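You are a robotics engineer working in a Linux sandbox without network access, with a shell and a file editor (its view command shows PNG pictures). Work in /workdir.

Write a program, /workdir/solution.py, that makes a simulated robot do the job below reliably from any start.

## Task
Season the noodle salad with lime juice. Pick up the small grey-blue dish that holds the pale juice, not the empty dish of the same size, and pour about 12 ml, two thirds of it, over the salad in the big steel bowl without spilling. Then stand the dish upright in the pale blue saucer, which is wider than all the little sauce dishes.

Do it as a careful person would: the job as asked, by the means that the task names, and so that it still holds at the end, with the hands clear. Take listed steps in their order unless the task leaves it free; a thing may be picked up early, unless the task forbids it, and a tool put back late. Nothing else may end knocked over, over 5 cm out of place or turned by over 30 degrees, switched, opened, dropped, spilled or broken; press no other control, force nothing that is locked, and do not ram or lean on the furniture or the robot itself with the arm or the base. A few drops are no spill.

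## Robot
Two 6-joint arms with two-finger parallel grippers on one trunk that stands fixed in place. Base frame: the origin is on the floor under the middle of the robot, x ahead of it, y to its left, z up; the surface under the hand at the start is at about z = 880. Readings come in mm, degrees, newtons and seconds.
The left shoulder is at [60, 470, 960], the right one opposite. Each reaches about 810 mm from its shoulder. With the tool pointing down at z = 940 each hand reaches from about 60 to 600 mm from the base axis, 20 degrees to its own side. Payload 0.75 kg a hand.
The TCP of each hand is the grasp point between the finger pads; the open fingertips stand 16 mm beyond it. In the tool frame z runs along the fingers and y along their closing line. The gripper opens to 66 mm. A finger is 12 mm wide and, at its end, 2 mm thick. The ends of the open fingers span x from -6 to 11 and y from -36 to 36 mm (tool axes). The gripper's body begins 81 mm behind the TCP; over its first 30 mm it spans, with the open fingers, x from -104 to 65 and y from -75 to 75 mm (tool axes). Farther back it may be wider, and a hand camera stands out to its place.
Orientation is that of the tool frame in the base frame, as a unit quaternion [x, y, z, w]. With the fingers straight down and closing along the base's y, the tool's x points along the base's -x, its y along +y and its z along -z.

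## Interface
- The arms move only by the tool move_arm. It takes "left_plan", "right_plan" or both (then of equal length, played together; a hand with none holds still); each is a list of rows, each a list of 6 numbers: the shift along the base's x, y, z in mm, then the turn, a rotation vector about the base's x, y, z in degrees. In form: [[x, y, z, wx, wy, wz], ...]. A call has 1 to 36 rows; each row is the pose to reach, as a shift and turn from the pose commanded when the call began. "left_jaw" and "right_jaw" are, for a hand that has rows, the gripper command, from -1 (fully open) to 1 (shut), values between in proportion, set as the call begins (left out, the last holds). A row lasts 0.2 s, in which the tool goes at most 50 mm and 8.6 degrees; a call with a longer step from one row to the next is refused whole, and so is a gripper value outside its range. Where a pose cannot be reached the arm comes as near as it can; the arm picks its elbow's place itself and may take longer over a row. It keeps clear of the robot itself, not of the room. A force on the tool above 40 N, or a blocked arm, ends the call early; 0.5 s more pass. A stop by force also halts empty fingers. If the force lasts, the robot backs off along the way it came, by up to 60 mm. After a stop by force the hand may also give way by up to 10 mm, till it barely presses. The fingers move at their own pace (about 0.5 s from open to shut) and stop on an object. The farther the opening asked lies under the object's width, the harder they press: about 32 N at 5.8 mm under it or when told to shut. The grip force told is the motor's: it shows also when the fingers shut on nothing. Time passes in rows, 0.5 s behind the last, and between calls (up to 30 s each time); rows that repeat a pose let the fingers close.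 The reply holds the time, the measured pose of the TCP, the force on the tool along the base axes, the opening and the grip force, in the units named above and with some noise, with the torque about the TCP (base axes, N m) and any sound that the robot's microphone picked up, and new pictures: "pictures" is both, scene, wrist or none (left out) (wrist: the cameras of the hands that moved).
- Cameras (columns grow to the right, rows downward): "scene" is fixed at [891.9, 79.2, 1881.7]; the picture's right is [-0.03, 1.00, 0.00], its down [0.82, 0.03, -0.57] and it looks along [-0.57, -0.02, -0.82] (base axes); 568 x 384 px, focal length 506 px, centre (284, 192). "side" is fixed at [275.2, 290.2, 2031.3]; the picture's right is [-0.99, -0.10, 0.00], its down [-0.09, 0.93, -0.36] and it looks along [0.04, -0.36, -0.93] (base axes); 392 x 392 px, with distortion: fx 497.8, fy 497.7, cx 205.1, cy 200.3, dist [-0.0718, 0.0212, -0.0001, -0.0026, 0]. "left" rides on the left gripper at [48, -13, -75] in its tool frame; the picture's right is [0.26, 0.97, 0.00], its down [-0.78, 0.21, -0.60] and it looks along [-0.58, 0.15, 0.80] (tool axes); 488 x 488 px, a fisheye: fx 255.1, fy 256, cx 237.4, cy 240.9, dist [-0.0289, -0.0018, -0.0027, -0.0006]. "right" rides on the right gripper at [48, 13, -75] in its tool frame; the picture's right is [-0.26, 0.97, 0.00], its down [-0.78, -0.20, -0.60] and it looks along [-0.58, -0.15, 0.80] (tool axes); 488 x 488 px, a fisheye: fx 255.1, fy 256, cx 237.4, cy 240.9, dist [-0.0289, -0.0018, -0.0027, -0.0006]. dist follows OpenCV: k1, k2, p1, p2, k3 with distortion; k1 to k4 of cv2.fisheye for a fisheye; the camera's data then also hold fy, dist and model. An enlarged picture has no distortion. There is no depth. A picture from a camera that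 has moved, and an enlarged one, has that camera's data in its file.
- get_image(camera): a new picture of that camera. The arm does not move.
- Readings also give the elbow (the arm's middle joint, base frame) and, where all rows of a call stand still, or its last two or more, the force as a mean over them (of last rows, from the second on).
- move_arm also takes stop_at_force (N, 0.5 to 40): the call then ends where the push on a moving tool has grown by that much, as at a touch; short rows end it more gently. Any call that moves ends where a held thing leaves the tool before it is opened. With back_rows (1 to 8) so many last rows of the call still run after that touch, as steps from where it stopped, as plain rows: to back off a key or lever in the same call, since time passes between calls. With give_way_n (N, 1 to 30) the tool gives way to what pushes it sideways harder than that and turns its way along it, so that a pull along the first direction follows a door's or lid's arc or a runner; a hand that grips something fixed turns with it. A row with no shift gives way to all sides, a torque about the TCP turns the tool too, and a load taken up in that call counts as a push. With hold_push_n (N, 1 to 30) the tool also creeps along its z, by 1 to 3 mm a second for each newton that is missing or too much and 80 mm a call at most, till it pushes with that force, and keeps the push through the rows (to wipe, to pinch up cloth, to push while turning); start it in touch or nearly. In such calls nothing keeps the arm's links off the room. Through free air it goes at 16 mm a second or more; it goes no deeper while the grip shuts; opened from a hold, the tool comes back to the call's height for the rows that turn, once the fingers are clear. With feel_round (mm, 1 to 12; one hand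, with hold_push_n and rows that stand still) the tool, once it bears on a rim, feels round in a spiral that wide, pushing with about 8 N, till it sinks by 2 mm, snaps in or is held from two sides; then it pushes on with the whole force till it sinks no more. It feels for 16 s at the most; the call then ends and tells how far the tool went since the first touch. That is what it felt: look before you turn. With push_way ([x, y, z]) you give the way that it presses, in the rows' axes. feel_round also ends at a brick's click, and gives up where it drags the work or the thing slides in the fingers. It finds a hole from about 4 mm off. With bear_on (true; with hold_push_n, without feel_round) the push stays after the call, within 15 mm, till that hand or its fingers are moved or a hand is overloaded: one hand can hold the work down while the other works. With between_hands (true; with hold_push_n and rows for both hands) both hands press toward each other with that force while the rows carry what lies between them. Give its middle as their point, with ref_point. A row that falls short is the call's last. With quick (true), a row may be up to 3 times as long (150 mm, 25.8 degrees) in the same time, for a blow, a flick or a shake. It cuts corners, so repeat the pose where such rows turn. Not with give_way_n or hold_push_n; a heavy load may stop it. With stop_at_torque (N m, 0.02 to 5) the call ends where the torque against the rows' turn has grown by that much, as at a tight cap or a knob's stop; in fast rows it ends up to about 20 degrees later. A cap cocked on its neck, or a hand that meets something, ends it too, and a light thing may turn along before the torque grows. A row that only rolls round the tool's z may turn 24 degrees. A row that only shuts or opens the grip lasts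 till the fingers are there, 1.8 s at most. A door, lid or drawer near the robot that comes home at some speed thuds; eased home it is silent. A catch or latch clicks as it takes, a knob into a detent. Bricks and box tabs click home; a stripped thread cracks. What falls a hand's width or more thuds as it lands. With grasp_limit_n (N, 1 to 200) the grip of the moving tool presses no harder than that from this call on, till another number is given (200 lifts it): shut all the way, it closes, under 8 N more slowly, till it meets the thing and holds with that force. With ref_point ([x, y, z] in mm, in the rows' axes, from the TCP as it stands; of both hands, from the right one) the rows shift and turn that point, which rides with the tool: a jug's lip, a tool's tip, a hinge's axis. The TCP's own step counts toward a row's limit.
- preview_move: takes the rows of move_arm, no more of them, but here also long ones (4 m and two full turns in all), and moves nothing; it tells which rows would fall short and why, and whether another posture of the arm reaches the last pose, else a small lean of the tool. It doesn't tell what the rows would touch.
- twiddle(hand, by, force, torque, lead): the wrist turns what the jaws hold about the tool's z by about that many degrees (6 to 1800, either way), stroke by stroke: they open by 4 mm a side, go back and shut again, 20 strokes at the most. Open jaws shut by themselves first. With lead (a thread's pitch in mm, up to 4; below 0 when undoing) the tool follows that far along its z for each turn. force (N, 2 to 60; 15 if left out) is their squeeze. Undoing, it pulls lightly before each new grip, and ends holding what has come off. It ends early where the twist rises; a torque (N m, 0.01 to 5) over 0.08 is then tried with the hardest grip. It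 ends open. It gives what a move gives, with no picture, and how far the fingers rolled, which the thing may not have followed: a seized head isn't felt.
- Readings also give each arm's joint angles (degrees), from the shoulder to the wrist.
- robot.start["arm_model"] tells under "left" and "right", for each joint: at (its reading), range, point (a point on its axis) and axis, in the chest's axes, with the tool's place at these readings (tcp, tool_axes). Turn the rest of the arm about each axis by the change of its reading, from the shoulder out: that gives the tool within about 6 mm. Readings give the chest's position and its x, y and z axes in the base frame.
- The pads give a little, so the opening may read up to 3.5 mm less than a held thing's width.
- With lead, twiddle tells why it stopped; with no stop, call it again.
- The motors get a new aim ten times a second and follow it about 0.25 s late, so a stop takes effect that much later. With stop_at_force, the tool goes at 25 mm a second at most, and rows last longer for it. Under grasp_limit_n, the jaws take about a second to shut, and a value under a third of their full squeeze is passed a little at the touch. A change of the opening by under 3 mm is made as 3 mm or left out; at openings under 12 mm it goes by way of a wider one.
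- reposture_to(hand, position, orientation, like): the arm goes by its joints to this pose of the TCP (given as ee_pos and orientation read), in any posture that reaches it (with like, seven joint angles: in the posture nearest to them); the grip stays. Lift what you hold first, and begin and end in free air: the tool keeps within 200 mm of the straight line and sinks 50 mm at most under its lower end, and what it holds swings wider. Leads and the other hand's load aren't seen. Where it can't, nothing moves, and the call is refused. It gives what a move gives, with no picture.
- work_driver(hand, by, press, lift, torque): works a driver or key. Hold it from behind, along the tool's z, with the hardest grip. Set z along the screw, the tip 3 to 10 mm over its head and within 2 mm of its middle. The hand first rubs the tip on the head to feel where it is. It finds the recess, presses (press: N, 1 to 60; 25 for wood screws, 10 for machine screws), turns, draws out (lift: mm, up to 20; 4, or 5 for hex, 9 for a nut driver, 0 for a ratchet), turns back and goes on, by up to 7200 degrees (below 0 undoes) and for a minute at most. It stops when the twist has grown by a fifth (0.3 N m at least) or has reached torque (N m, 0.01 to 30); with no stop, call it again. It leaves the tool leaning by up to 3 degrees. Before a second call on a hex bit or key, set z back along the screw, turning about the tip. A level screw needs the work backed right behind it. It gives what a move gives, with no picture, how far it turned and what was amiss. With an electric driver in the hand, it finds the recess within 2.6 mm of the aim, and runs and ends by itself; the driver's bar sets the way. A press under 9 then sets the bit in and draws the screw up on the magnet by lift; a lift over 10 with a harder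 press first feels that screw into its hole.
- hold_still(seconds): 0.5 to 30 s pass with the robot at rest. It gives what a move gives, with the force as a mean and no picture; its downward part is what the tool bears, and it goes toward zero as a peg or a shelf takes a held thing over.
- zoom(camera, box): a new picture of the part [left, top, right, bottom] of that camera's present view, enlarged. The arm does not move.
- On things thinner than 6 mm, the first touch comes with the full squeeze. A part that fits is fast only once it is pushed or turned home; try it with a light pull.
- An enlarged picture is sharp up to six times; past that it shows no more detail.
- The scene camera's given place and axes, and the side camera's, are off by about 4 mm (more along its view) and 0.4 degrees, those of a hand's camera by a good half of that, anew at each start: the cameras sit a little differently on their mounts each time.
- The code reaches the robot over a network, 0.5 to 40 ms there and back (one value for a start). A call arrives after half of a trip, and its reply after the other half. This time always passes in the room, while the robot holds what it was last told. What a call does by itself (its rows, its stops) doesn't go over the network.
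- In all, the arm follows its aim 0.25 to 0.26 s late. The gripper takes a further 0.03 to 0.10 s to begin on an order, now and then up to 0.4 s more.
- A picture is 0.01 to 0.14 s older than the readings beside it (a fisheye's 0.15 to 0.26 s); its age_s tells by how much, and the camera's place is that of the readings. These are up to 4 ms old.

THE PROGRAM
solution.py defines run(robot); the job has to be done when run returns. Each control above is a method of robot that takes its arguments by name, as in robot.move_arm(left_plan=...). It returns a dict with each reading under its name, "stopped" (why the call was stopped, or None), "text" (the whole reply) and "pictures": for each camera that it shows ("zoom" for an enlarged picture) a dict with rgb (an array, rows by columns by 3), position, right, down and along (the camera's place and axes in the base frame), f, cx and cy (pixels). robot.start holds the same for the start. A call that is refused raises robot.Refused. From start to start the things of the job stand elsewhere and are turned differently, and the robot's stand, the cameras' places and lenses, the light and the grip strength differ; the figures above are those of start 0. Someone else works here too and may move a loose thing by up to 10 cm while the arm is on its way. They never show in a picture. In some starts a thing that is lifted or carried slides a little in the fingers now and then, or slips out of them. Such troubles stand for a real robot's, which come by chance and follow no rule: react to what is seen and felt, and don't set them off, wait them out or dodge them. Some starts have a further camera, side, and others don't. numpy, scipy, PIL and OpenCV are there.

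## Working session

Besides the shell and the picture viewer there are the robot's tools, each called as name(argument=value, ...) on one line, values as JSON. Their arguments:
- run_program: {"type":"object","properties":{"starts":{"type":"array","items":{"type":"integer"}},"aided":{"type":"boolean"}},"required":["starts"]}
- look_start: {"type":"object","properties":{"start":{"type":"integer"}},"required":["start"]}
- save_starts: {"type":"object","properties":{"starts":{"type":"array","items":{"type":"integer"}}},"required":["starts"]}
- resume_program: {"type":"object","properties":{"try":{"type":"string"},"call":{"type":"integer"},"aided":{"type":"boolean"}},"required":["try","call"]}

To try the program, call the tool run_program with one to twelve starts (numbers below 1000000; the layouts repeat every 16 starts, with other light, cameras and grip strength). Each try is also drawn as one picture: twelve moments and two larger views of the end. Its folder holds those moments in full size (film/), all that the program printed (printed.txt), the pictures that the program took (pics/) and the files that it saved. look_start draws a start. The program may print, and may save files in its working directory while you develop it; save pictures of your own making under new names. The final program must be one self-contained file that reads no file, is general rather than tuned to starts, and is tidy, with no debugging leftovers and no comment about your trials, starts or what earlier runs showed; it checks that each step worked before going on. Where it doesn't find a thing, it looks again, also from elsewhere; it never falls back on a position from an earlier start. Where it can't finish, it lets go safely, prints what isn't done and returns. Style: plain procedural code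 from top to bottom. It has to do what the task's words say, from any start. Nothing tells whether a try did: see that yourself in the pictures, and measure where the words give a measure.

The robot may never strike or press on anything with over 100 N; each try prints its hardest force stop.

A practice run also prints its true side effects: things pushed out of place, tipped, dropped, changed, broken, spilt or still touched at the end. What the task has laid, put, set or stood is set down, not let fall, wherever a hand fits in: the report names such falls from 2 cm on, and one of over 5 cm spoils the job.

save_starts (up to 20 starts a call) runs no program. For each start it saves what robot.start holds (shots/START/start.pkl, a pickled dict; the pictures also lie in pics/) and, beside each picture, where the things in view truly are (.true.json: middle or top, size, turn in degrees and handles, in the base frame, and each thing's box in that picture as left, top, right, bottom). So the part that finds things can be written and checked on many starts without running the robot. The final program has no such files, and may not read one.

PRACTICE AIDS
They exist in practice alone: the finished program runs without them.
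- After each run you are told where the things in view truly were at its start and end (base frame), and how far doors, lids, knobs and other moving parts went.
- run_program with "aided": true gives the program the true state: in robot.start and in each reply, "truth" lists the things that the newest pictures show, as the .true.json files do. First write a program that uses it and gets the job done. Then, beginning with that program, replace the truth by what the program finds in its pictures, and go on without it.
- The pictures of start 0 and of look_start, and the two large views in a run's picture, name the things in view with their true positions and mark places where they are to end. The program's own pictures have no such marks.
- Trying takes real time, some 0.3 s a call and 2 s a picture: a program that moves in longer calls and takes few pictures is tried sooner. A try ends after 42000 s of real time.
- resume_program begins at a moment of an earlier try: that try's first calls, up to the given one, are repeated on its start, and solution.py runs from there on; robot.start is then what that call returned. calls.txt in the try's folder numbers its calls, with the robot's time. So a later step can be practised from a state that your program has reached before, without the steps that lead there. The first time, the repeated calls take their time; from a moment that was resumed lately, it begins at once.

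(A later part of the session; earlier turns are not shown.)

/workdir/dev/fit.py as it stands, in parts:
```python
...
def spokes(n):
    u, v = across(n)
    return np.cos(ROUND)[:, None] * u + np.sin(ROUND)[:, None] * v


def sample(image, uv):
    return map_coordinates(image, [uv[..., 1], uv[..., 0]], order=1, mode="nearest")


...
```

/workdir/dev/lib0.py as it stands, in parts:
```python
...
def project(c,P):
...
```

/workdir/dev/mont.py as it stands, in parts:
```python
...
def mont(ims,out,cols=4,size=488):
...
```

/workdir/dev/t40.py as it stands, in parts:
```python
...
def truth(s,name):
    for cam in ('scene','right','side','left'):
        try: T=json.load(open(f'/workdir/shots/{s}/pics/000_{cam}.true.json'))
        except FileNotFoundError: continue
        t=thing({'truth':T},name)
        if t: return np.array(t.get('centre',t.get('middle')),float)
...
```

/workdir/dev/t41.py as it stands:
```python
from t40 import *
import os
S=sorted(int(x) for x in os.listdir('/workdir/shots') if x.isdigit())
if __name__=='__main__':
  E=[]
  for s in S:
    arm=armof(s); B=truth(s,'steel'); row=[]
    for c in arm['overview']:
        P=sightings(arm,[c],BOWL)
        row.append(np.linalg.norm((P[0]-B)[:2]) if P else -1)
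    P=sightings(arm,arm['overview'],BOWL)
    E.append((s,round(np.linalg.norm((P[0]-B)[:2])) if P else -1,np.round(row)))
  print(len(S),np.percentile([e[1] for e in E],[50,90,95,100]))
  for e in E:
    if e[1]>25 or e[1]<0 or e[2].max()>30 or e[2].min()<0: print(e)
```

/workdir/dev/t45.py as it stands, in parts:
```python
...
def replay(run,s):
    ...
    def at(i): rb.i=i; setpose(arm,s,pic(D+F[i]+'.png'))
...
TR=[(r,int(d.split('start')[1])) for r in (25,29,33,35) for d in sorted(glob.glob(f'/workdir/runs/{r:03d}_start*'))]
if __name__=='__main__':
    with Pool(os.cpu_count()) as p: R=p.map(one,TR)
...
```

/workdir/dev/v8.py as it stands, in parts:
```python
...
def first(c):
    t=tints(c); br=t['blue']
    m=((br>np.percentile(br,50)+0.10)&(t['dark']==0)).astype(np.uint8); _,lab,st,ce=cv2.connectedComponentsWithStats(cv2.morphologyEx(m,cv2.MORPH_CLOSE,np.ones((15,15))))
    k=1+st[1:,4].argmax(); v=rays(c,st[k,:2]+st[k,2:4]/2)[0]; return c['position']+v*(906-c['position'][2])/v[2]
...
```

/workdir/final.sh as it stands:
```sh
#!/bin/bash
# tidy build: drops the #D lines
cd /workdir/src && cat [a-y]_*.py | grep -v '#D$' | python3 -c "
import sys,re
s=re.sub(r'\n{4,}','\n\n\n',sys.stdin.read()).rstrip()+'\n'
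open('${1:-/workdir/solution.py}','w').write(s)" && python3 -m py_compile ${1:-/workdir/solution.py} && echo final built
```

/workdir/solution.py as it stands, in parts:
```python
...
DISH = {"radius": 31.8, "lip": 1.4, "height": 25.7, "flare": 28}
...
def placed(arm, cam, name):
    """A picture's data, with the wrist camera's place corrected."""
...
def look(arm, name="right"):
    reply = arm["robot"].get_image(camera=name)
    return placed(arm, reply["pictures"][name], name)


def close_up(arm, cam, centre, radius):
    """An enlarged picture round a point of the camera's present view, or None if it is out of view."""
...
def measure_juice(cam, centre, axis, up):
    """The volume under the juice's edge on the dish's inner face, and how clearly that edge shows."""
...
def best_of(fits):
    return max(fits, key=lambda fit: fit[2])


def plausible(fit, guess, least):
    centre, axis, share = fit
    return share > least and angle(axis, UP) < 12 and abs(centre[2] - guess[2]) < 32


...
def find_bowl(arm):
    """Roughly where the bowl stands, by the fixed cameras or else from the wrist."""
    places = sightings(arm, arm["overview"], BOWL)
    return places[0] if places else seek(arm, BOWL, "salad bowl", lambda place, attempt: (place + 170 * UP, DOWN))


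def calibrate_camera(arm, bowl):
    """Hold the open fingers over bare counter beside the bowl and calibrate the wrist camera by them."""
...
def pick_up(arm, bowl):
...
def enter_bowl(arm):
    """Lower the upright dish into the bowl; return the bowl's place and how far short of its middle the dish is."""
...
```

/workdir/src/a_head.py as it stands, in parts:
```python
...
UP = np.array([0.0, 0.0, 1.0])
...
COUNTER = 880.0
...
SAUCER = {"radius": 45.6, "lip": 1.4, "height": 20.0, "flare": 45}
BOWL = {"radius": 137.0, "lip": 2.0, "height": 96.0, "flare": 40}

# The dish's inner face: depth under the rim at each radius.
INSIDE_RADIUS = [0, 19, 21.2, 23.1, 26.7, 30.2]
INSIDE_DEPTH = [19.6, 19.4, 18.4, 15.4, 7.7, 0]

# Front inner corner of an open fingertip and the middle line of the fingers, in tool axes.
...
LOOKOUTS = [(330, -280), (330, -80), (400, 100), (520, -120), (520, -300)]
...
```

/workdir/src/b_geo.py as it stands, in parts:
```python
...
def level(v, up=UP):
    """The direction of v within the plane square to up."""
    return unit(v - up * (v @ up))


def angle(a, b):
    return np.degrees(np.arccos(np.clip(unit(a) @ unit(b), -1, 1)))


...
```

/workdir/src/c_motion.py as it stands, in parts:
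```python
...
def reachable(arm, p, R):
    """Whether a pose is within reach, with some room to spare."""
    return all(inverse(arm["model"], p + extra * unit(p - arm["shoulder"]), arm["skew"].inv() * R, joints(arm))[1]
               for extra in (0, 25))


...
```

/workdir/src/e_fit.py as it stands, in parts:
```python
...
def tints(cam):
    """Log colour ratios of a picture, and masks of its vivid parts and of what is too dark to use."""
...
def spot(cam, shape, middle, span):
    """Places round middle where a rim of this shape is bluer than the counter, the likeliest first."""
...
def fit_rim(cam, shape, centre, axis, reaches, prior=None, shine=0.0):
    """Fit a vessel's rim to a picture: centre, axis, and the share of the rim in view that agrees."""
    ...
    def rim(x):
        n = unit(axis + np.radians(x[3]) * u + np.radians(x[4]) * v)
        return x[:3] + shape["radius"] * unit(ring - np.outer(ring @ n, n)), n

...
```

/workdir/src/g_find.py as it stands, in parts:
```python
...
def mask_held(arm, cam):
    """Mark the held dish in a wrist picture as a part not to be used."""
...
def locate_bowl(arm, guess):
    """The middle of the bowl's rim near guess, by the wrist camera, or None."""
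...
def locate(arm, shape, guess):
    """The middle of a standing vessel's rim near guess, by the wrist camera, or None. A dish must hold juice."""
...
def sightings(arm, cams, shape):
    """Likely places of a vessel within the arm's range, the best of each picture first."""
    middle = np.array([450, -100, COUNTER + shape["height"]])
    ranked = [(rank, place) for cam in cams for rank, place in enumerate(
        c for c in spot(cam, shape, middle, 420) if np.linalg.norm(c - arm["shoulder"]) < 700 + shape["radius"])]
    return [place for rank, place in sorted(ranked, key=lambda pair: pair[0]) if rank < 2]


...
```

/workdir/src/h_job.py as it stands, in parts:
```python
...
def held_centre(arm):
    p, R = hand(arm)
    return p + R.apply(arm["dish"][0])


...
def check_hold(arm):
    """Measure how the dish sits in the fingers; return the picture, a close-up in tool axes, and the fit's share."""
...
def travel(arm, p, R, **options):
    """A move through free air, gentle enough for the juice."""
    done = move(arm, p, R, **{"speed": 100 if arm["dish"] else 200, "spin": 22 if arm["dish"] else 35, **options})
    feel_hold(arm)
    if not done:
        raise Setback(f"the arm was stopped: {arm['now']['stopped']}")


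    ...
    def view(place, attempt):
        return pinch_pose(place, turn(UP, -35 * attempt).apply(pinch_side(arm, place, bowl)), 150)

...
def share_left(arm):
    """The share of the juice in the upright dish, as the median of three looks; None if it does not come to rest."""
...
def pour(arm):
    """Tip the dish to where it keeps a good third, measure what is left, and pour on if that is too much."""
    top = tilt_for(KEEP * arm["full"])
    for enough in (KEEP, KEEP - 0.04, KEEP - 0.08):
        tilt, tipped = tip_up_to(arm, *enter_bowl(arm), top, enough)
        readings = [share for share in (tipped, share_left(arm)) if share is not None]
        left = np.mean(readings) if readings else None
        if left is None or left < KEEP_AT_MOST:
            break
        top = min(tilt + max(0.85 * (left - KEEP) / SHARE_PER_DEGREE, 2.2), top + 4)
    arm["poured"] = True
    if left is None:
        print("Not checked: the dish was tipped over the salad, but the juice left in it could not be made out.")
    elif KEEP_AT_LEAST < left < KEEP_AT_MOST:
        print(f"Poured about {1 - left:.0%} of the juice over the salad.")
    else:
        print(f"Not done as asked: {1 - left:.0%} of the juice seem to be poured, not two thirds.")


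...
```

```bash
cd /workdir/src && sed -n 15,110p g_find.py && grep -n "def spot" -A24 e_fit.py && grep -n "def calibrate_camera" -A10 h_job.py && grep -n "def tip_dish" -A14 h_job.py
```

```text
    righting = Rot.align_vectors([UP], [axis])[0]
    p = hand(arm)[0]
    arm["skew"] = Rot.from_rotvec(trust * righting.as_rotvec()) * arm["skew"]
    return p + righting.apply(centre - p)


def best_of(fits):
    return max(fits, key=lambda fit: fit[2])


def plausible(fit, guess, least):
    centre, axis, share = fit
    keep("note", f"  coarse {centre.round(1)} tilt {angle(axis, UP):.1f} q {share:.2f}")  #D
    return share > least and angle(axis, UP) < 12 and abs(centre[2] - guess[2]) < 32


def shows_salad(cam, rim):
    """Whether both tomato and leaves are seen on the floor of a bowl with its rim there."""
    floor = project(cam, rim - 55 * UP + np.vstack([radius * spokes(UP) for radius in range(40, 110, 10)]))
    return min(sample(tints(cam)[name], floor).mean() for name in ("tomato", "leaf")) > 0.004


def locate_bowl(arm, guess):
    """The middle of the bowl's rim near guess, by the wrist camera, or None."""
    def merit(fit):
        return fit[2] - 0.02 * angle(fit[1], UP) - 0.003 * abs(fit[0][2] - guess[2])

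    cam, fits = mask_held(arm, look(arm)), []
    shifts = [[x, y, 0] for x in range(-105, 106, 35) for y in range(-105, 106, 35)]
    for shift in sorted(shifts, key=np.linalg.norm):
        fit = fit_rim(cam, BOWL, guess + shift, UP, (20, 14, 10, 6, 3, 2))
        if plausible(fit, guess, 0.42) and shows_salad(cam, fit[0]):
            fits.append(fit)
            if merit(fit) > 0.6:
                break
    return level_by(arm, *max(fits, key=merit)[:2]) if fits else None


def locate(arm, shape, guess):
    """The middle of a standing vessel's rim near guess, by the wrist camera, or None. A dish must hold juice."""
    if shape is BOWL:
        return locate_bowl(arm, guess)
    cam = mask_held(arm, look(arm))
    for start in spot(cam, shape, guess, 130)[:3] + [guess]:
        fit = best_of(fit_rim(cam, shape, start, UP, reaches) for reaches in ((6, 4, 3, 2), (12, 8, 5, 3, 2)))
        near = close_up(arm, cam, fit[0], 1.3 * shape["radius"]) if plausible(fit, guess, 0.67) else None
        if near is None:
            continue
        centre, axis, share = fit_rim(mask_held(arm, near), shape, *fit[:2], (3, 1.5, 0.8))
        keep("note", f"  fine {centre.round(1)} tilt {angle(axis, UP):.1f} q {share:.2f}")  #D
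        if shape is DISH:
            arm["juice"], contrast = measure_juice(near, centre, axis, axis)
            keep("note", f"  juice {arm['juice']:.1f} {contrast:.3f}")  #D
        if share > 0.6 and (shape is not DISH or contrast > 0.018):
            return level_by(arm, centre, axis)
    return None


def sightings(arm, cams, shape):
    """Likely places of a vessel within the arm's range, the best of each picture first."""
    middle = np.array([450, -100, COUNTER + shape["height"]])
    ranked = [(rank, place) for cam in cams for rank, place in enumerate(
        c for c in spot(cam, shape, middle, 420) if np.linalg.norm(c - arm["shoulder"]) < 700 + shape["radius"])]
    return [place for rank, place in sorted(ranked, key=lambda pair: pair[0]) if rank < 2]


def look_round(arm):
    return [look(arm, cam["name"]) for cam in arm["overview"]]


def seek(arm, shape, name, view):
    """Find a vessel: go to view(place, attempt) for each likely place till the wrist camera confirms it."""
    tried = []
    places = [arm["last seen"][name]] if name in arm["last seen"] else sightings(arm, arm["overview"], shape)[:1]
    for lookout in [None] + LOOKOUTS:
        if lookout:
            places = sightings(arm, look_round(arm), shape) + [np.r_[lookout, COUNTER + shape["height"]]]
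        for place in places:
            attempt = sum(np.linalg.norm(place - other) < 60 for other in tried)
            tried.append(place)
            spot_pose = view(place, attempt) if attempt < 2 else None
            if spot_pose and reachable(arm, *spot_pose):
                travel(arm, *spot_pose)
                found = locate(arm, shape, place)
                if found is not None:
                    arm["last seen"][name] = found
                    return found
    raise Trouble(f"the {name} was not found")


19:def spot(cam, shape, middle, span):
20-    """Places round middle where a rim of this shape is bluer than the counter, the likeliest first."""
21-    grain = shape["radius"] / 16
22-    steps = np.arange(-span - 22 * grain, span + 22 * grain, grain)
23-    x, y = np.meshgrid(middle[0] + steps, middle[1] + steps, indexing="ij")
24-    plane = np.dstack([x, y, np.full(x.shape, middle[2])])
25-    uv = project(cam, plane.reshape(-1, 3)).reshape(*x.shape, 2)
26-    blue, tomato, leaf, dark = (sample(tints(cam)[name], uv) for name in ("blue", "tomato", "leaf", "dark"))
27-    plain = np.maximum(dark, tomato) < 0.1
28-    if not plain.any():
29-        return []
30-    blue = np.maximum(blue, np.median(blue[plain]))
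31-    score = np.zeros(x.shape)
32-    for spoke in spokes(UP)[::3, :2]:
33-        inner, outer = (tuple(-np.round(spoke * r).astype(int)) for r in (14.5, 19))
34-        usable = np.maximum(np.roll(dark, inner, (0, 1)), np.roll(dark, outer, (0, 1))) < 0.1
35-        fall = np.roll(blue, inner, (0, 1)) - np.roll(blue, outer, (0, 1))
36-        score += np.tanh(fall / 0.1) * usable / 40
37-    tomato, leaf = cv2.blur(tomato, (19, 19)), cv2.blur(leaf, (19, 19))
38-    score += np.minimum(8 * np.minimum(tomato, leaf), 0.6) if shape is BOWL else -3 * (tomato + leaf)
39-    score[np.maximum(np.abs(x - middle[0]), np.abs(y - middle[1])) > span] = 0
40-    peaks = (score == maximum_filter(score, 25)) & (score > 0.3)
41-    return list(plane[peaks][np.argsort(-score[peaks])])
42-
43-
138:def calibrate_camera(arm, bowl):
139-    """Hold the open fingers over bare counter beside the bowl and calibrate the wrist camera by them."""
140-    for shift in ([20, -235], [-40, -250], [-30, -190], [60, -280]):
141-        place = np.r_[bowl[:2] + shift, COUNTER + 150]
142-        if reachable(arm, place, DOWN) and move(arm, place, DOWN, 200, 35, right_jaw=-1):
143-            if calibrate(arm, look(arm)):
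144-                return
145-
146-
147-def pinch_side(arm, dish, bowl):
148-    """The side of the dish to pinch: away from the bowl, as nearly as the arm can."""
226:def tip_dish(arm, bowl, short, tilt, lift, spin, hold):
227-    """Tip the dish about its lip; return the bowl's new place (None if it is not made out) and a close-up."""
228-    p, R, lip = pour_pose(arm, bowl, short, tilt, lift)
229-    travel(arm, p, R, speed=40, spin=spin, point=lip, hold=hold)
230-    cam, near, _ = check_hold(arm)
231-    reaches = (10, 6, 3, 2, 1.2) if lift else (6, 3, 2, 1.2)
232-    centre, axis, share = fit_rim(mask_held(arm, cam), BOWL, bowl, UP, reaches)
233-    keep("note", f"  bowl {centre.round(1)} tilt {angle(axis, UP):.1f} q {share:.2f}")  #D
234-    if share < 0.3 or angle(axis, UP) > 5.5 or np.linalg.norm(centre - bowl) > 18:
235-        return None, near
236-    trust = 0.5 if tilt else 1.0
237-    return bowl + trust * (level_by(arm, centre, axis, trust) - bowl), near
238-
239-
240-def enter_bowl(arm):
```

```bash
cd /workdir/src && python3 - <<'E'
def sub(f,a,b):
    s=open(f).read(); assert s.count(a)==1,(f,a); open(f,'w').write(s.replace(a,b))
sub('e_fit.py','''def spot(cam, shape, middle, span):
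    """Places round middle where a rim of this shape is bluer than the counter, the likeliest first."""
''','''def spot(cam, shape, middle, span):
    """Places round middle where a rim of this shape is bluer than the counter, the likeliest first.

    The bowl also has to lie over both tomato and leaves, the small vessels over neither.
    """
''')
sub('e_fit.py','''    tomato, leaf = cv2.blur(tomato, (19, 19)), cv2.blur(leaf, (19, 19))
    score += np.minimum(8 * np.minimum(tomato, leaf), 0.6) if shape is BOWL else -3 * (tomato + leaf)
''','''    if shape is BOWL:
        uv = project(cam, plane.reshape(-1, 3) - SALAD_DEPTH * UP).reshape(*x.shape, 2)
        tomato, leaf = (gaussian_filter(sample(tints(cam)[name], uv), 7) for name in ("tomato", "leaf"))
        score += 4 * np.sqrt(tomato * leaf)
    else:
        score -= 3 * cv2.blur(tomato + leaf, (19, 19))
''')
sub('a_head.py','''BOWL = {"radius": 137.0, "lip": 2.0, "height": 96.0, "flare": 40}
''','''BOWL = {"radius": 137.0, "lip": 2.0, "height": 96.0, "flare": 40}

# How far the salad lies under the bowl's rim, and how near two places are to count as the same.
SALAD_DEPTH = 55
SAME_PLACE = 45
''')
sub('g_find.py','''def shows_salad(cam, rim):
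    """Whether both tomato and leaves are seen on the floor of a bowl with its rim there."""
    floor = project(cam, rim - 55 * UP + np.vstack([radius * spokes(UP) for radius in range(40, 110, 10)]))
''','''def shows_steel(cam, rim, axis):
    """Whether a bowl with its rim there is free of red and green just inside that rim."""
    uv = project(cam, rim + (BOWL["radius"] - 9) * spokes(axis))
    uv = uv[sample(tints(cam)["dark"], uv) < 0.1]
    return sum(sample(tints(cam)[name], uv).sum() for name in ("tomato", "leaf")) < 0.03 * len(uv)


def shows_salad(cam, rim):
    """Whether both tomato and leaves are seen on the floor of a bowl with its rim there."""
    floor = project(cam, rim - SALAD_DEPTH * UP + np.vstack([radius * spokes(UP) for radius in range(40, 110, 10)]))
''')
sub('g_find.py','''and shows_salad(cam, fit[0]):''','''and shows_salad(cam, fit[0]) and shows_steel(cam, *fit[:2]):''')
sub('g_find.py','''        for place in places:
            attempt = sum(np.linalg.norm(place - other) < 60 for other in tried)
            tried.append(place)
            spot_pose = view(place, attempt) if attempt < 2 else None
            if spot_pose and reachable(arm, *spot_pose):
                travel(arm, *spot_pose)
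                found = locate(arm, shape, place)
                if found is not None:
                    arm["last seen"][name] = found
                    return found
''','''        while places:
            place, skew = places.pop(0), arm["skew"]
            attempt = sum(np.linalg.norm(place - other) < SAME_PLACE for other in tried)
            tried.append(place)
            spot_pose = view(place, attempt) if attempt < 2 else None
            if not (spot_pose and reachable(arm, *spot_pose)):
                continue
            travel(arm, *spot_pose)
            found = locate(arm, shape, place)
            if found is None:
                continue
            if shape is not BOWL or np.linalg.norm((found - place)[:2]) < SAME_PLACE:
                arm["last seen"][name] = found
                return found
            # A bowl far from where the camera was aimed is only partly in view, so it is looked at again.
            arm["skew"] = skew
            places.insert(0, np.r_[found[:2], place[2]])
''')
sub('h_job.py','''    """Hold the open fingers over bare counter beside the bowl and calibrate the wrist camera by them."""
    for shift in ([20, -235], [-40, -250], [-30, -190], [60, -280]):
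        place = np.r_[bowl[:2] + shift, COUNTER + 150]
''','''    """Hold the open fingers over bare counter, first beside the bowl, till they calibrate the wrist camera."""
    for lookout in [*bowl[:2] + [[20, -235], [-40, -250], [-30, -190], [60, -280]], *LOOKOUTS]:
        place = np.r_[lookout, COUNTER + 150]
''')
sub('h_job.py','''    if share < 0.3 or angle(axis, UP) > 5.5 or np.linalg.norm(centre - bowl) > 18:
        return None, near
''','''    agrees = share > 0.3 and angle(axis, UP) < 5.5 and np.linalg.norm(centre - bowl) < 18
    if not (agrees and (tilt or shows_steel(cam, centre, axis))):
        return None, near
''')
sub('h_job.py','''        readings = [share for share in (tipped, share_left(arm)) if share is not None]
        left = np.mean(readings) if readings else None
''','''        # Both readings tend to come out high over the shining bowl, so the lower one counts.
        left = min((share for share in (tipped, share_left(arm)) if share is not None), default=None)
''')
E
cd ../dev && python3 t41.py && cat > t47.py <<'E'
from t45 import *
def one(a):
    run,s=a; arm,at,F,B,z=replay(run,s); i=B[0]; T=np.r_[truth(s,'steel')[:2],976]; out=[]
    at(i+1); check_hold(arm); sk=arm['skew']
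    for j in (i,i-2):
        at(j); arm['skew']=sk; C=held_centre(arm); side=level(arm['shoulder']-C); g=C-70*side+41.8*np.cross(UP,side); g[2]=976
        f=locate_bowl(arm,g); off=round(np.linalg.norm((g-T)[:2]))
        out.append((off,None) if f is None else (off,round(np.linalg.norm((f-T)[:2])),'near' if np.linalg.norm((f-g)[:2])<SAME_PLACE else 'far'))
        if j==i and f is not None:
            at(i+3); cam=mask_held(arm,check_hold(arm)[0]); fit=fit_rim(cam,BOWL,f,UP,(10,6,3,2,1.2)); out.append(bool(shows_steel(cam,*fit[:2])))
    return s,out
if __name__=='__main__':
    with Pool(2) as p:
        for r in p.map(one,TR): print(*r)
E
time OMP_NUM_THREADS=1 python3 t47.py
```

```text
93 [14.  23.  26.4 30. ]
(5, 27, array([27., 15.]))
(6, 30, array([30., 15.]))
(138, 26, array([26., 14.]))
(149, 27, array([27., 15.]))
(155, 27, array([27., 17.]))
(160, 29, array([29., 17.]))
151 [(18, 1, 'near'), True, (198, None)]
152 [(7, 6, 'near'), True, (232, None)]
153 [(10, 5, 'near'), True, (309, None)]
154 [(14, 13, 'near'), True, (151, None)]
155 [(11, 9, 'near'), True, (356, None)]
156 [(16, 10, 'near'), True, (247, None)]
157 [(62, 6, 'far'), True, (267, None)]
158 [(11, 2, 'near'), True, (323, None)]
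159 [(18, 3, 'near'), True, (174, None)]
160 [(7, 5, 'near'), True, (220, 2, 'far')]
161 [(47, 8, 'far'), True, (370, None)]
162 [(11, 6, 'near'), True, (208, None)]
163 [(17, 5, 'near'), True, (269, None)]
164 [(18, 4, 'near'), True, (382, None)]
165 [(22, 17, 'near'), True, (301, None)]
166 [(10, 12, 'near'), True, (361, None)]
167 [(7, 1, 'near'), True, (197, None)]
168 [(41, 5, 'near'), True, (233, None)]
169 [(11, 4, 'near'), True, (306, None)]
170 [(8, 15, 'near'), True, (152, None)]
171 [(6, 11, 'near'), True, (354, None)]
172 [(7, 10, 'near'), True, (250, None)]
173 [(2, 6, 'near'), True, (271, None)]
174 [(18, 1, 'near'), True, (324, None)]
175 [(12, 3, 'near'), True, (172, None)]
176 [(44, 4, 'near'), True, (217, None)]
177 [(4, 6, 'near'), True, (376, None)]
178 [(11, 8, 'near'), True, (209, None)]
179 [(15, 4, 'near'), True, (273, None)]
180 [(21, 4, 'near'), True, (388, None)]
181 [(7, 15, 'near'), True, (301, None)]
182 [(18, 12, 'near'), True, (362, None)]
183 [(7, 1, 'near'), True, (195, None)]
184 [(23, 6, 'near'), True, (234, None)]
185 [(11, 4, 'near'), True, (308, None)]
186 [(24, 13, 'near'), True, (154, None)]
187 [(32, 8, 'near'), True, (353, None)]
188 [(8, 10, 'near'), True, (248, None)]
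189 [(19, 4, 'near'), True, (269, None)]
190 [(2, 0, 'near'), True, (324, None)]
191 [(146, None), (173, 30, 'far')]
192 [(26, 4, 'near'), False, (216, None)]
193 [(57, None), (373, None)]
194 [(3, 7, 'near'), True, (210, None)]
195 [(16, 5, 'near'), True, (273, None)]
196 [(10, 3, 'near'), True, (384, None)]
197 [(18, 15, 'near'), True, (303, None)]
198 [(9, 13, 'near'), True, (363, None)]
real	1m59.658s
user	3m47.104s
sys	0m1.203s
```

```bash
cd /workdir && sed -i 's/plausible(fit, guess, 0.42)/plausible(fit, guess, 0.37)/' src/g_find.py && cd dev && OMP_NUM_THREADS=1 python3 t47.py | grep -v "'near'), True, ([0-9]*, None)" ; cd .. && ./final.sh dev/final_036.py && cat dev/final_036.py > solution.py && cat >> solution.py <<'E'


_locate = locate
def locate(arm, shape, guess):
    found = _locate(arm, shape, guess)
    if shape is BOWL:
        print('look', round(arm['now']['time_s']), guess.round(), None if found is None else found.round())
    return found


def job(robot, arm):
    pictures = robot.start["pictures"]
    arm["overview"] = [placed(arm, pictures[name], name) for name in ("scene", "side") if name in pictures]
    bowl = find_bowl(arm)
    dish = sightings(arm, arm["overview"], DISH)[0]
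    table = {(327, -129): ((5, -150), 2), (329, -220): ((0, 0), 2), (482, -290): ((-20, 95), 1), (432, -116): ((90, -30), 1), (464, -142): ((-60, -110), 1), (405, -246): ((-65, 20), 2)}
    off, cams = table[min(table, key=lambda k: np.linalg.norm(dish[:2] - k))]
    arm["overview"] = arm["overview"][:cams]
    print('guess', bowl.round(), 'made wrong by', off, 'cameras', cams)
    calibrate_camera(arm, bowl)
    arm["last seen"]["salad bowl"] = bowl + [*off, 0]
    arm["regrips"] = 5
    pick_up(arm, bowl)
    bowl, short = enter_bowl(arm)
    print('entered', bowl.round(), short, np.degrees(arm['skew'].as_rotvec()).round(1))
E
python3 -m py_compile solution.py
```

```text
157 [(62, 6, 'far'), True, (267, None)]
160 [(7, 5, 'near'), True, (220, 2, 'far')]
161 [(47, 8, 'far'), True, (370, None)]
176 [(44, 4, 'near'), True, (217, 12, 'far')]
191 [(146, None), (173, 30, 'far')]
192 [(26, 4, 'near'), False, (216, None)]
193 [(57, 9, 'far'), True, (373, None)]
Traceback (most recent call last):
  File "<string>", line 4, in <module>
    open('dev/final_036.py','w').write(s)
    ~~~~^^^^^^^^^^^^^^^^^^^^^^^^
FileNotFoundError: [Errno 2] No such file or directory: 'dev/final_036.py'
```

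```bash
cd /workdir && ./final.sh /workdir/dev/final_036.py && cp dev/final_036.py solution.py && cat >> solution.py <<'E'


_locate = locate
def locate(arm, shape, guess):
    found = _locate(arm, shape, guess)
    if shape is BOWL:
        print('look', round(arm['now']['time_s']), guess.round(), None if found is None else found.round())
    return found


def job(robot, arm):
    pictures = robot.start["pictures"]
    arm["overview"] = [placed(arm, pictures[name], name) for name in ("scene", "side") if name in pictures]
    bowl = find_bowl(arm)
    dish = sightings(arm, arm["overview"], DISH)[0]
    table = {(327, -129): ((5, -150), 2), (329, -220): ((0, 0), 2), (482, -290): ((-20, 95), 1), (432, -116): ((90, -30), 1), (464, -142): ((-60, -110), 1), (405, -246): ((-65, 20), 2)}
    off, cams = table[min(table, key=lambda k: np.linalg.norm(dish[:2] - k))]
    arm["overview"] = arm["overview"][:cams]
    print('guess', bowl.round(), 'made wrong by', off, 'cameras', cams)
    calibrate_camera(arm, bowl)
    arm["last seen"]["salad bowl"] = bowl + [*off, 0]
    arm["regrips"] = 6
    pick_up(arm, bowl)
    bowl, short = enter_bowl(arm)
    print('entered', bowl.round(), short, np.degrees(arm['skew'].as_rotvec()).round(1))
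E
python3 -m py_compile solution.py && tail -5 solution.py && diff dev/final_032.py dev/final_036.py | grep -c '^[<>]'
```

```text
final built
    arm["last seen"]["salad bowl"] = bowl + [*off, 0]
    arm["regrips"] = 6
    pick_up(arm, bowl)
    bowl, short = enter_bowl(arm)
    print('entered', bowl.round(), short, np.degrees(arm['skew'].as_rotvec()).round(1))
64
```

run_program(starts=[191,193,187,189,188,190], aided=true)

```text
start 191: the program ran to its end; ended at 49 s after 41 calls; force stops 0; side effects: lime dish is still touched; lime dish does not stay where it was left; picture: runs/040_start191/film.png
truly, at the start (base frame, mm): grey-blue dish of lime juice middle [327.0, -129.0, 893.0], turned 133.0 degrees; big steel salad bowl middle [410.0, 70.0, 929.0], turned -90.0 degrees; saucer top [605.0, -219.0, 884.0], turned -90.0 degrees; slice of tomato middle [357.0, -8.0, 926.0], turned -90.0 degrees; strip of chilli middle [335.0, 24.0, 918.0], turned -78.0 degrees; slice of tomato middle [363.0, 18.0, 914.0], turned -92.0 degrees; crumb of minced pork middle [411.0, -8.0, 911.0], turned -86.0 degrees; pinch of chopped herbs middle [378.0, 7.0, 903.0], turned -90.0 degrees; slice of tomato middle [385.0, 29.0, 917.0], turned -91.0 degrees; crumb of minced pork middle [422.0, -12.0, 914.0], turned -87.0 degrees; pinch of chopped herbs middle [354.0, 26.0, 903.0], turned -90.0 degrees; strip of chilli middle [419.0, -9.0, 909.0], turned -73.0 degrees; slice of tomato middle [335.0, 74.0, 921.0], turned -80.0 degrees; pinch of chopped herbs middle [333.0, 60.0, 917.0], turned -88.0 degrees; pinch of chopped herbs middle [416.0, 4.0, 903.0], turned -90.0 degrees; slice of tomato middle [344.0, 75.0, 916.0], turned -90.0 degrees
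truly, at the end (base frame, mm): grey-blue dish of lime juice middle [332.0, 56.0, 987.0], turned 128.0 degrees; big steel salad bowl middle [410.0, 70.0, 929.0], turned -90.0 degrees; saucer top [605.0, -219.0, 884.0], turned -90.0 degrees; strip of chilli middle [335.0, 24.0, 918.0], turned -78.0 degrees; slice of tomato middle [357.0, -8.0, 926.0], turned -90.0 degrees; slice of tomato middle [335.0, 74.0, 921.0], turned -80.0 degrees; crumb of minced pork middle [331.0, 52.0, 910.0], turned -97.0 degrees; crumb of minced pork middle [339.0, 47.0, 910.0], turned -89.0 degrees; slice of tomato middle [363.0, 18.0, 914.0], turned -92.0 degrees; slice of tomato middle [344.0, 75.0, 916.0], turned -90.0 degrees; pinch of chopped herbs middle [333.0, 60.0, 917.0], turned -88.0 degrees; pinch of chopped herbs middle [354.0, 26.0, 903.0], turned -90.0 degrees; slice of tomato middle [385.0, 29.0, 917.0], turned -91.0 degrees; slice of tomato middle [365.0, 69.0, 910.0], turned -90.0 degrees; pinch of chopped herbs middle [374.0, 50.0, 903.0], turned -90.0 degrees; pinch of chopped herbs middle [378.0, 7.0, 903.0], turned -90.0 degrees
guess [415.  54. 976.] made wrong by (5, -150) cameras 2
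look 38 [420. -96. 976.] None
look 45 [424.  71. 976.] [410.  68. 977.]
entered [411.  66. 975.] 55 [-1.5 -0.6 -0. ]

start 193: the program ran to its end; ended at 17 s after 14 calls; force stops 0; side effects: none; picture: runs/040_start193/film.png
truly, at the start (base frame, mm): grey-blue dish of lime juice middle [329.0, -220.0, 893.0], turned -17.0 degrees; big steel salad bowl middle [360.0, 170.0, 929.0], turned -90.0 degrees; saucer top [555.0, -119.0, 884.0], turned -90.0 degrees; slice of tomato middle [307.0, 92.0, 926.0], turned -90.0 degrees; slice of tomato middle [357.0, 242.0, 915.0], turned -88.0 degrees; slice of tomato middle [350.0, 234.0, 919.0], turned -88.0 degrees; strip of chilli middle [391.0, 238.0, 917.0], turned -85.0 degrees; crumb of minced pork middle [372.0, 88.0, 914.0], turned -87.0 degrees; pinch of chopped herbs middle [352.0, 237.0, 903.0], turned -90.0 degrees; strip of chilli middle [347.0, 219.0, 916.0], turned -74.0 degrees; crumb of minced pork middle [361.0, 93.0, 911.0], turned -86.0 degrees; strip of chilli middle [397.0, 233.0, 916.0], turned -82.0 degrees; strip of chilli middle [381.0, 224.0, 919.0], turned -81.0 degrees; crumb of minced pork middle [352.0, 96.0, 910.0], turned -90.0 degrees; pinch of chopped herbs middle [314.0, 227.0, 910.0], turned -89.0 degrees; strip of chilli middle [369.0, 91.0, 909.0], turned -73.0 degrees
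truly, at the end (base frame, mm): grey-blue dish of lime juice middle [329.0, -220.0, 893.0], turned -17.0 degrees; big steel salad bowl middle [360.0, 170.0, 929.0], turned -90.0 degrees; saucer top [555.0, -119.0, 884.0], turned -90.0 degrees; pale blue saucer middle [555.0, -119.0, 891.0], turned -90.0 degrees; slice of tomato middle [357.0, 242.0, 915.0], turned -88.0 degrees; slice of tomato middle [350.0, 234.0, 919.0], turned -88.0 degrees; strip of chilli middle [391.0, 238.0, 917.0], turned -85.0 degrees; pinch of chopped herbs middle [352.0, 237.0, 903.0], turned -90.0 degrees; strip of chilli middle [347.0, 219.0, 916.0], turned -74.0 degrees; strip of chilli middle [397.0, 233.0, 916.0], turned -82.0 degrees; strip of chilli middle [381.0, 224.0, 919.0], turned -81.0 degrees; pinch of chopped herbs middle [314.0, 227.0, 910.0], turned -89.0 degrees; slice of tomato middle [307.0, 92.0, 926.0], turned -90.0 degrees; slice of tomato middle [388.0, 228.0, 911.0], turned -93.0 degrees; crumb of minced pork middle [372.0, 88.0, 914.0], turned -87.0 degrees; strip of chilli middle [369.0, 91.0, 909.0], turned -73.0 degrees
guess [364. 156. 976.] made wrong by (0, 0) cameras 2
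Not done: pouring the juice and standing the dish in the saucer (the dish is no longer where it was seen).

start 187: the program ran to its end; ended at 45 s after 38 calls; force stops 0; side effects: lime dish is still touched; lime dish does not stay where it was left; picture: runs/040_start187/film.png
truly, at the start (base frame, mm): grey-blue dish of lime juice middle [482.0, -290.0, 893.0], turned 88.0 degrees; big steel salad bowl middle [410.0, 20.0, 929.0], turned -90.0 degrees; saucer top [605.0, -269.0, 884.0], turned -90.0 degrees; slice of tomato middle [357.0, -58.0, 926.0], turned -90.0 degrees; strip of chilli middle [335.0, -26.0, 918.0], turned -78.0 degrees; slice of tomato middle [363.0, -32.0, 914.0], turned -92.0 degrees; crumb of minced pork middle [422.0, -62.0, 914.0], turned -87.0 degrees; pinch of chopped herbs middle [378.0, -43.0, 903.0], turned -90.0 degrees; strip of chilli middle [419.0, -59.0, 909.0], turned -73.0 degrees; slice of tomato middle [385.0, -21.0, 917.0], turned -91.0 degrees; pinch of chopped herbs middle [354.0, -24.0, 903.0], turned -90.0 degrees; pinch of chopped herbs middle [416.0, -46.0, 903.0], turned -90.0 degrees; slice of tomato middle [335.0, 24.0, 921.0], turned -80.0 degrees; pinch of chopped herbs middle [333.0, 10.0, 917.0], turned -88.0 degrees; pinch of chopped herbs middle [395.0, -20.0, 903.0], turned -91.0 degrees; slice of tomato middle [344.0, 25.0, 916.0], turned -90.0 degrees
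truly, at the end (base frame, mm): grey-blue dish of lime juice middle [331.0, 6.0, 993.0], turned 45.0 degrees; big steel salad bowl middle [410.0, 20.0, 929.0], turned -90.0 degrees; saucer top [605.0, -269.0, 884.0], turned -90.0 degrees; strip of chilli middle [335.0, -26.0, 918.0], turned -78.0 degrees; slice of tomato middle [357.0, -58.0, 926.0], turned -90.0 degrees; slice of tomato middle [335.0, 24.0, 921.0], turned -80.0 degrees; crumb of minced pork middle [331.0, 2.0, 910.0], turned -97.0 degrees; crumb of minced pork middle [339.0, -3.0, 910.0], turned -89.0 degrees; slice of tomato middle [363.0, -32.0, 914.0], turned -92.0 degrees; slice of tomato middle [344.0, 25.0, 916.0], turned -90.0 degrees; pinch of chopped herbs middle [333.0, 10.0, 917.0], turned -88.0 degrees; pinch of chopped herbs middle [354.0, -24.0, 903.0], turned -90.0 degrees; slice of tomato middle [385.0, -21.0, 917.0], turned -91.0 degrees; slice of tomato middle [365.0, 19.0, 910.0], turned -90.0 degrees; pinch of chopped herbs middle [374.0, 0.0, 903.0], turned -90.0 degrees; pinch of chopped herbs middle [378.0, -43.0, 903.0], turned -90.0 degrees
guess [432.  11. 976.] made wrong by (-20, 95) cameras 1
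look 39 [412. 106. 976.] [412.  12. 967.]
look 42 [412.  12. 976.] [416.  14. 971.]
entered [416.  15. 970.] 55 [ 2.9 -0.1 -0. ]

start 189: the program ran to its end; ended at 45 s after 38 calls; force stops 0; side effects: lime dish is still touched; lime dish does not stay where it was left; picture: runs/040_start189/film.png
truly, at the start (base frame, mm): grey-blue dish of lime juice middle [432.0, -116.0, 893.0], turned 44.0 degrees; big steel salad bowl middle [360.0, 120.0, 929.0], turned -90.0 degrees; saucer top [555.0, -169.0, 884.0], turned -90.0 degrees; slice of tomato middle [307.0, 42.0, 926.0], turned -90.0 degrees; crumb of minced pork middle [372.0, 38.0, 914.0], turned -87.0 degrees; strip of chilli middle [369.0, 41.0, 909.0], turned -73.0 degrees; slice of tomato middle [313.0, 68.0, 914.0], turned -92.0 degrees; strip of chilli middle [285.0, 74.0, 918.0], turned -78.0 degrees; pinch of chopped herbs middle [328.0, 57.0, 903.0], turned -90.0 degrees; pinch of chopped herbs middle [366.0, 54.0, 903.0], turned -90.0 degrees; slice of tomato middle [335.0, 79.0, 917.0], turned -91.0 degrees; slice of tomato middle [357.0, 192.0, 915.0], turned -88.0 degrees; slice of tomato middle [350.0, 184.0, 919.0], turned -88.0 degrees; pinch of chopped herbs middle [304.0, 76.0, 903.0], turned -90.0 degrees; pale blue saucer middle [555.0, -169.0, 891.0], turned -90.0 degrees; strip of chilli middle [391.0, 188.0, 917.0], turned -85.0 degrees
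truly, at the end (base frame, mm): grey-blue dish of lime juice middle [282.0, 96.0, 992.0], turned 6.0 degrees; big steel salad bowl middle [360.0, 120.0, 929.0], turned -90.0 degrees; saucer top [555.0, -169.0, 884.0], turned -90.0 degrees; strip of chilli middle [285.0, 74.0, 918.0], turned -78.0 degrees; slice of tomato middle [307.0, 42.0, 926.0], turned -90.0 degrees; slice of tomato middle [313.0, 68.0, 914.0], turned -92.0 degrees; crumb of minced pork middle [289.0, 97.0, 910.0], turned -89.0 degrees; crumb of minced pork middle [281.0, 102.0, 910.0], turned -97.0 degrees; slice of tomato middle [285.0, 124.0, 921.0], turned -80.0 degrees; pinch of chopped herbs middle [283.0, 110.0, 917.0], turned -88.0 degrees; pinch of chopped herbs middle [304.0, 76.0, 903.0], turned -90.0 degrees; slice of tomato middle [335.0, 79.0, 917.0], turned -91.0 degrees; slice of tomato middle [294.0, 125.0, 916.0], turned -90.0 degrees; slice of tomato middle [315.0, 119.0, 910.0], turned -90.0 degrees; pinch of chopped herbs middle [328.0, 57.0, 903.0], turned -90.0 degrees; pinch of chopped herbs middle [324.0, 100.0, 903.0], turned -90.0 degrees
truly, parts that move: top drawer slides from 0 (shut) to 475 (open) mm: 0 at the start, 0 to 0 on the way, 0 at the end
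guess [372. 114. 976.] made wrong by (90, -30) cameras 1
look 36 [462.  84. 976.] [363. 117. 974.]
look 42 [363. 117. 976.] [362. 117. 973.]
entered [363. 115. 973.] 55 [-0.3 -0.6 -0. ]

start 188: the program ran to its end; ended at 49 s after 41 calls; force stops 0; side effects: lime dish is still touched; picture: runs/040_start188/film.png
truly, at the start (base frame, mm): grey-blue dish of lime juice middle [464.0, -142.0, 893.0], turned 178.0 degrees; big steel salad bowl middle [410.0, 70.0, 929.0], turned -90.0 degrees; saucer top [605.0, -219.0, 884.0], turned -90.0 degrees; slice of tomato middle [357.0, -8.0, 926.0], turned -90.0 degrees; strip of chilli middle [335.0, 24.0, 918.0], turned -78.0 degrees; slice of tomato middle [363.0, 18.0, 914.0], turned -92.0 degrees; crumb of minced pork middle [422.0, -12.0, 914.0], turned -87.0 degrees; crumb of minced pork middle [411.0, -7.0, 911.0], turned -86.0 degrees; strip of chilli middle [419.0, -9.0, 909.0], turned -73.0 degrees; pinch of chopped herbs middle [378.0, 7.0, 903.0], turned -90.0 degrees; slice of tomato middle [385.0, 29.0, 917.0], turned -91.0 degrees; pinch of chopped herbs middle [416.0, 4.0, 903.0], turned -90.0 degrees; pinch of chopped herbs middle [354.0, 26.0, 903.0], turned -90.0 degrees; pinch of chopped herbs middle [395.0, 30.0, 903.0], turned -91.0 degrees; strip of chilli middle [420.0, 36.0, 913.0], turned -83.0 degrees; slice of tomato middle [335.0, 74.0, 921.0], turned -80.0 degrees
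truly, at the end (base frame, mm): grey-blue dish of lime juice middle [333.0, 55.0, 987.0], turned 134.0 degrees; big steel salad bowl middle [410.0, 70.0, 929.0], turned -90.0 degrees; saucer top [605.0, -219.0, 884.0], turned -90.0 degrees; strip of chilli middle [335.0, 24.0, 918.0], turned -78.0 degrees; slice of tomato middle [357.0, -8.0, 926.0], turned -90.0 degrees; slice of tomato middle [335.0, 74.0, 921.0], turned -80.0 degrees; crumb of minced pork middle [331.0, 52.0, 910.0], turned -97.0 degrees; crumb of minced pork middle [339.0, 47.0, 910.0], turned -89.0 degrees; slice of tomato middle [363.0, 18.0, 914.0], turned -92.0 degrees; slice of tomato middle [344.0, 75.0, 916.0], turned -90.0 degrees; pinch of chopped herbs middle [333.0, 60.0, 917.0], turned -88.0 degrees; pinch of chopped herbs middle [354.0, 26.0, 903.0], turned -90.0 degrees; slice of tomato middle [385.0, 29.0, 917.0], turned -91.0 degrees; slice of tomato middle [365.0, 69.0, 910.0], turned -90.0 degrees; pinch of chopped herbs middle [374.0, 50.0, 903.0], turned -90.0 degrees; pinch of chopped herbs middle [378.0, 7.0, 903.0], turned -90.0 degrees
guess [424.  71. 976.] made wrong by (-60, -110) cameras 1
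look 41 [364. -39. 976.] [419.  56. 968.]
look 45 [419.  56. 976.] [415.  61. 971.]
entered [416.  58. 971.] 55 [ 0.1 -2.  -0. ]

start 190: the program ran to its end; ended at 48 s after 39 calls; force stops 0; side effects: lime dish is still touched; picture: runs/040_start190/film.png
truly, at the start (base frame, mm): grey-blue dish of lime juice middle [405.0, -246.0, 893.0], turned -94.0 degrees; big steel salad bowl middle [410.0, 70.0, 929.0], turned -90.0 degrees; saucer top [605.0, -219.0, 884.0], turned -90.0 degrees; slice of tomato middle [357.0, -8.0, 926.0], turned -90.0 degrees; strip of chilli middle [335.0, 24.0, 918.0], turned -78.0 degrees; slice of tomato middle [363.0, 18.0, 914.0], turned -92.0 degrees; strip of chilli middle [419.0, -9.0, 909.0], turned -73.0 degrees; pinch of chopped herbs middle [378.0, 7.0, 903.0], turned -90.0 degrees; slice of tomato middle [385.0, 29.0, 917.0], turned -91.0 degrees; pinch of chopped herbs middle [416.0, 4.0, 903.0], turned -90.0 degrees; pinch of chopped herbs middle [354.0, 26.0, 903.0], turned -90.0 degrees; pinch of chopped herbs middle [395.0, 30.0, 903.0], turned -91.0 degrees; strip of chilli middle [420.0, 36.0, 913.0], turned -83.0 degrees; slice of tomato middle [335.0, 74.0, 921.0], turned -80.0 degrees; pinch of chopped herbs middle [333.0, 60.0, 917.0], turned -88.0 degrees; forkful of glass noodles with pork middle [372.0, 30.0, 892.0], turned -90.0 degrees
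truly, at the end (base frame, mm): grey-blue dish of lime juice middle [336.0, 55.0, 987.0], turned -124.0 degrees; big steel salad bowl middle [410.0, 70.0, 929.0], turned -90.0 degrees; saucer top [605.0, -219.0, 884.0], turned -90.0 degrees; strip of chilli middle [335.0, 24.0, 918.0], turned -78.0 degrees; slice of tomato middle [357.0, -8.0, 926.0], turned -90.0 degrees; slice of tomato middle [335.0, 74.0, 921.0], turned -80.0 degrees; crumb of minced pork middle [331.0, 52.0, 910.0], turned -97.0 degrees; crumb of minced pork middle [339.0, 47.0, 910.0], turned -89.0 degrees; slice of tomato middle [363.0, 18.0, 914.0], turned -92.0 degrees; slice of tomato middle [344.0, 75.0, 916.0], turned -90.0 degrees; pinch of chopped herbs middle [333.0, 60.0, 917.0], turned -88.0 degrees; pinch of chopped herbs middle [354.0, 26.0, 903.0], turned -90.0 degrees; slice of tomato middle [385.0, 29.0, 917.0], turned -91.0 degrees; slice of tomato middle [365.0, 69.0, 910.0], turned -90.0 degrees; pinch of chopped herbs middle [374.0, 50.0, 903.0], turned -90.0 degrees; pinch of chopped herbs middle [378.0, 7.0, 903.0], turned -90.0 degrees
guess [415.  62. 976.] made wrong by (-65, 20) cameras 2
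look 36 [350.  82. 976.] None
look 41 [415.  62. 976.] [411.  70. 977.]
entered [410.  69. 977.] 55 [-1.2 -1.5 -0. ]
```

```bash
cd /workdir && cp dev/final_036.py solution.py && ls -d runs/* | tail -6
```

```text
runs/040_start187
runs/040_start188
runs/040_start189
runs/040_start190
runs/040_start191
runs/040_start193
```

```bash
cd /workdir/dev; cat ../runs/040_start193/calls.txt | tr '\n' ';'; cat > t48.py <<'E'
from t45 import *
run,s=map(int,sys.argv[1].split('/'))
arm,at,F,B,z=replay(run,s); arm['dish']=None; print(F[:16])
dish=np.r_[truth(s,'lime')[:2],905.7]
for i in [i for i in range(z-1,min(len(F),z+9)) if 'right' in F[i]]:
    at(i); cam=look(arm); print(F[i])
    for start in spot(cam,DISH,dish,130)[:3]+[dish]:
        fit=best_of(fit_rim(cam,DISH,start,UP,r) for r in ((6,4,3,2),(12,8,5,3,2))); print('  coarse',start.round(),fit[0].round(1),round(angle(fit[1],UP),1),round(fit[2],2))
        if i+1<len(F) and 'zoom' in F[i+1] and plausible(fit,dish,.67):
            near=close_up(arm,cam,fit[0],42); c,n,q=fit_rim(near,DISH,*fit[:2],(3,1.5,.8)); print('    fine',c.round(1),round(angle(n,UP),1),round(q,2),measure_juice(near,c,n,n))
mont([lab(cv2.imread(f'/workdir/runs/{run:03d}_start{s}/pics/{f}.png'),f) for f in F[z-1:z+7]],'m.png',4,400)
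E
python3 t48.py 40/193; python3 - <<'E'
import shutil; shutil.copy('m.png','m191.png')
E
python3 t48.py 35/193
```

```text
1 2.9 s move_arm;2 2.9 s get_image;3 4.0 s move_arm;4 7.1 s move_arm;5 7.1 s get_image;6 7.2 s zoom;7 10.2 s move_arm;8 10.2 s get_image;9 10.4 s zoom;10 12.4 s move_arm;11 12.4 s get_image;12 12.5 s zoom;13 13.7 s move_arm;14 16.8 s move_arm;['002_right', '006_right', '007_zoom', '009_right', '010_zoom', '013_right', '014_zoom']
006_right
  coarse [ 330. -223.  906.] [ 328.5 -222.6  907.1] 1.9 1.0
    fine [ 329.2 -221.4  906.2] 1.7 1.0 (np.float64(21.316235163255726), np.float64(0.05096948625114287))
  coarse [ 329. -220.  906.] [ 328.5 -222.6  907.1] 1.9 1.0
    fine [ 329.2 -221.4  906.2] 1.7 1.0 (np.float64(21.31623516325585), np.float64(0.05096948865677411))
009_right
  coarse [ 328. -223.  906.] [ 323.7 -235.4  929.2] 10.1 0.71
    fine [ 324.8 -232.6  922.4] 6.9 0.74 (np.float64(24.064586917394987), np.float64(0.03911783439785928))
  coarse [ 329. -220.  906.] [ 327.7 -221.2  906.4] 1.6 0.87
    fine [ 328.3 -220.   905.1] 1.7 0.99 (np.float64(21.087941776666966), np.float64(0.05273690004609173))
013_right
  coarse [ 328. -223.  906.] [ 324.6 -230.   920.6] 8.6 0.76
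    fine [ 325.1 -229.1  918.1] 6.6 0.72 (np.float64(24.5260864553894), np.float64(0.032610095975640956))
  coarse [ 329. -220.  906.] [ 327.8 -220.2  905. ] 0.9 0.93
    fine [ 328.1 -219.8  904.9] 1.6 0.96 (np.float64(21.080089225316378), np.float64(0.04826069739383669))
['002_right', '006_right', '007_zoom', '009_right', '010_zoom', '013_right', '014_zoom', '017_right', '018_zoom', '024_right', '025_zoom', '028_right', '029_zoom', '031_right', '032_zoom', '035_right']
006_right
  coarse [ 330. -221.  906.] [ 327.8 -221.9  907.3] 1.8 1.0
    fine [ 328.6 -220.9  906.4] 1.7 1.0 (np.float64(21.315957146938963), np.float64(0.05036540971056309))
  coarse [ 329. -220.  906.] [ 327.8 -221.9  907.3] 1.8 1.0
    fine [ 328.6 -220.9  906.4] 1.7 1.0 (np.float64(21.31595714693882), np.float64(0.05036540999040695))
009_right
  coarse [ 328. -221.  906.] [ 327.8 -221.1  906.6] 1.2 0.85
    fine [ 328.4 -220.3  905.7] 1.7 0.99 (np.float64(21.08832561494587), np.float64(0.05231075080690053))
  coarse [ 329. -220.  906.] [ 327.8 -221.1  906.6] 1.2 0.85
    fine [ 328.4 -220.3  905.7] 1.7 0.99 (np.float64(21.08832561494594), np.float64(0.052310751996974915))
013_right
  coarse [ 328. -223.  906.] [ 324.8 -227.6  917.2] 6.9 0.77
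    fine [ 325.4 -227.   914.7] 4.5 0.72 (np.float64(23.357924784605792), np.float64(0.032853563705434824))
  coarse [ 329. -220.  906.] [ 327.7 -220.5  905.1] 0.8 0.9
    fine [ 328.  -220.1  905.1] 1.6 0.97 (np.float64(21.081083159396226), np.float64(0.0516368400813322))
017_right
  coarse [ 326. -219.  906.] [ 327.8 -220.4  905. ] 0.5 0.96
    fine [ 328.  -220.2  905.1] 1.3 0.9 (np.float64(22.898668389173682), np.float64(0.10082140631834716))
  coarse [ 329. -220.  906.] [ 327.8 -220.4  905. ] 0.5 0.96
    fine [ 328.  -220.2  905.1] 1.3 0.9 (np.float64(22.89866838917373), np.float64(0.10082139111671488))
024_right
  coarse [ 326. -221.  906.] [ 327.1 -218.1  903.1] 2.3 0.77
    fine [ 326.8 -219.   905.6] 3.3 0.91 (np.float64(21.97590434839139), np.float64(0.0424112652351559))
  coarse [ 329. -220.  906.] [ 327.1 -218.1  903.1] 2.3 0.77
    fine [ 326.8 -219.   905.6] 3.3 0.91 (np.float64(21.975904348391516), np.float64(0.0424113595416234))
```

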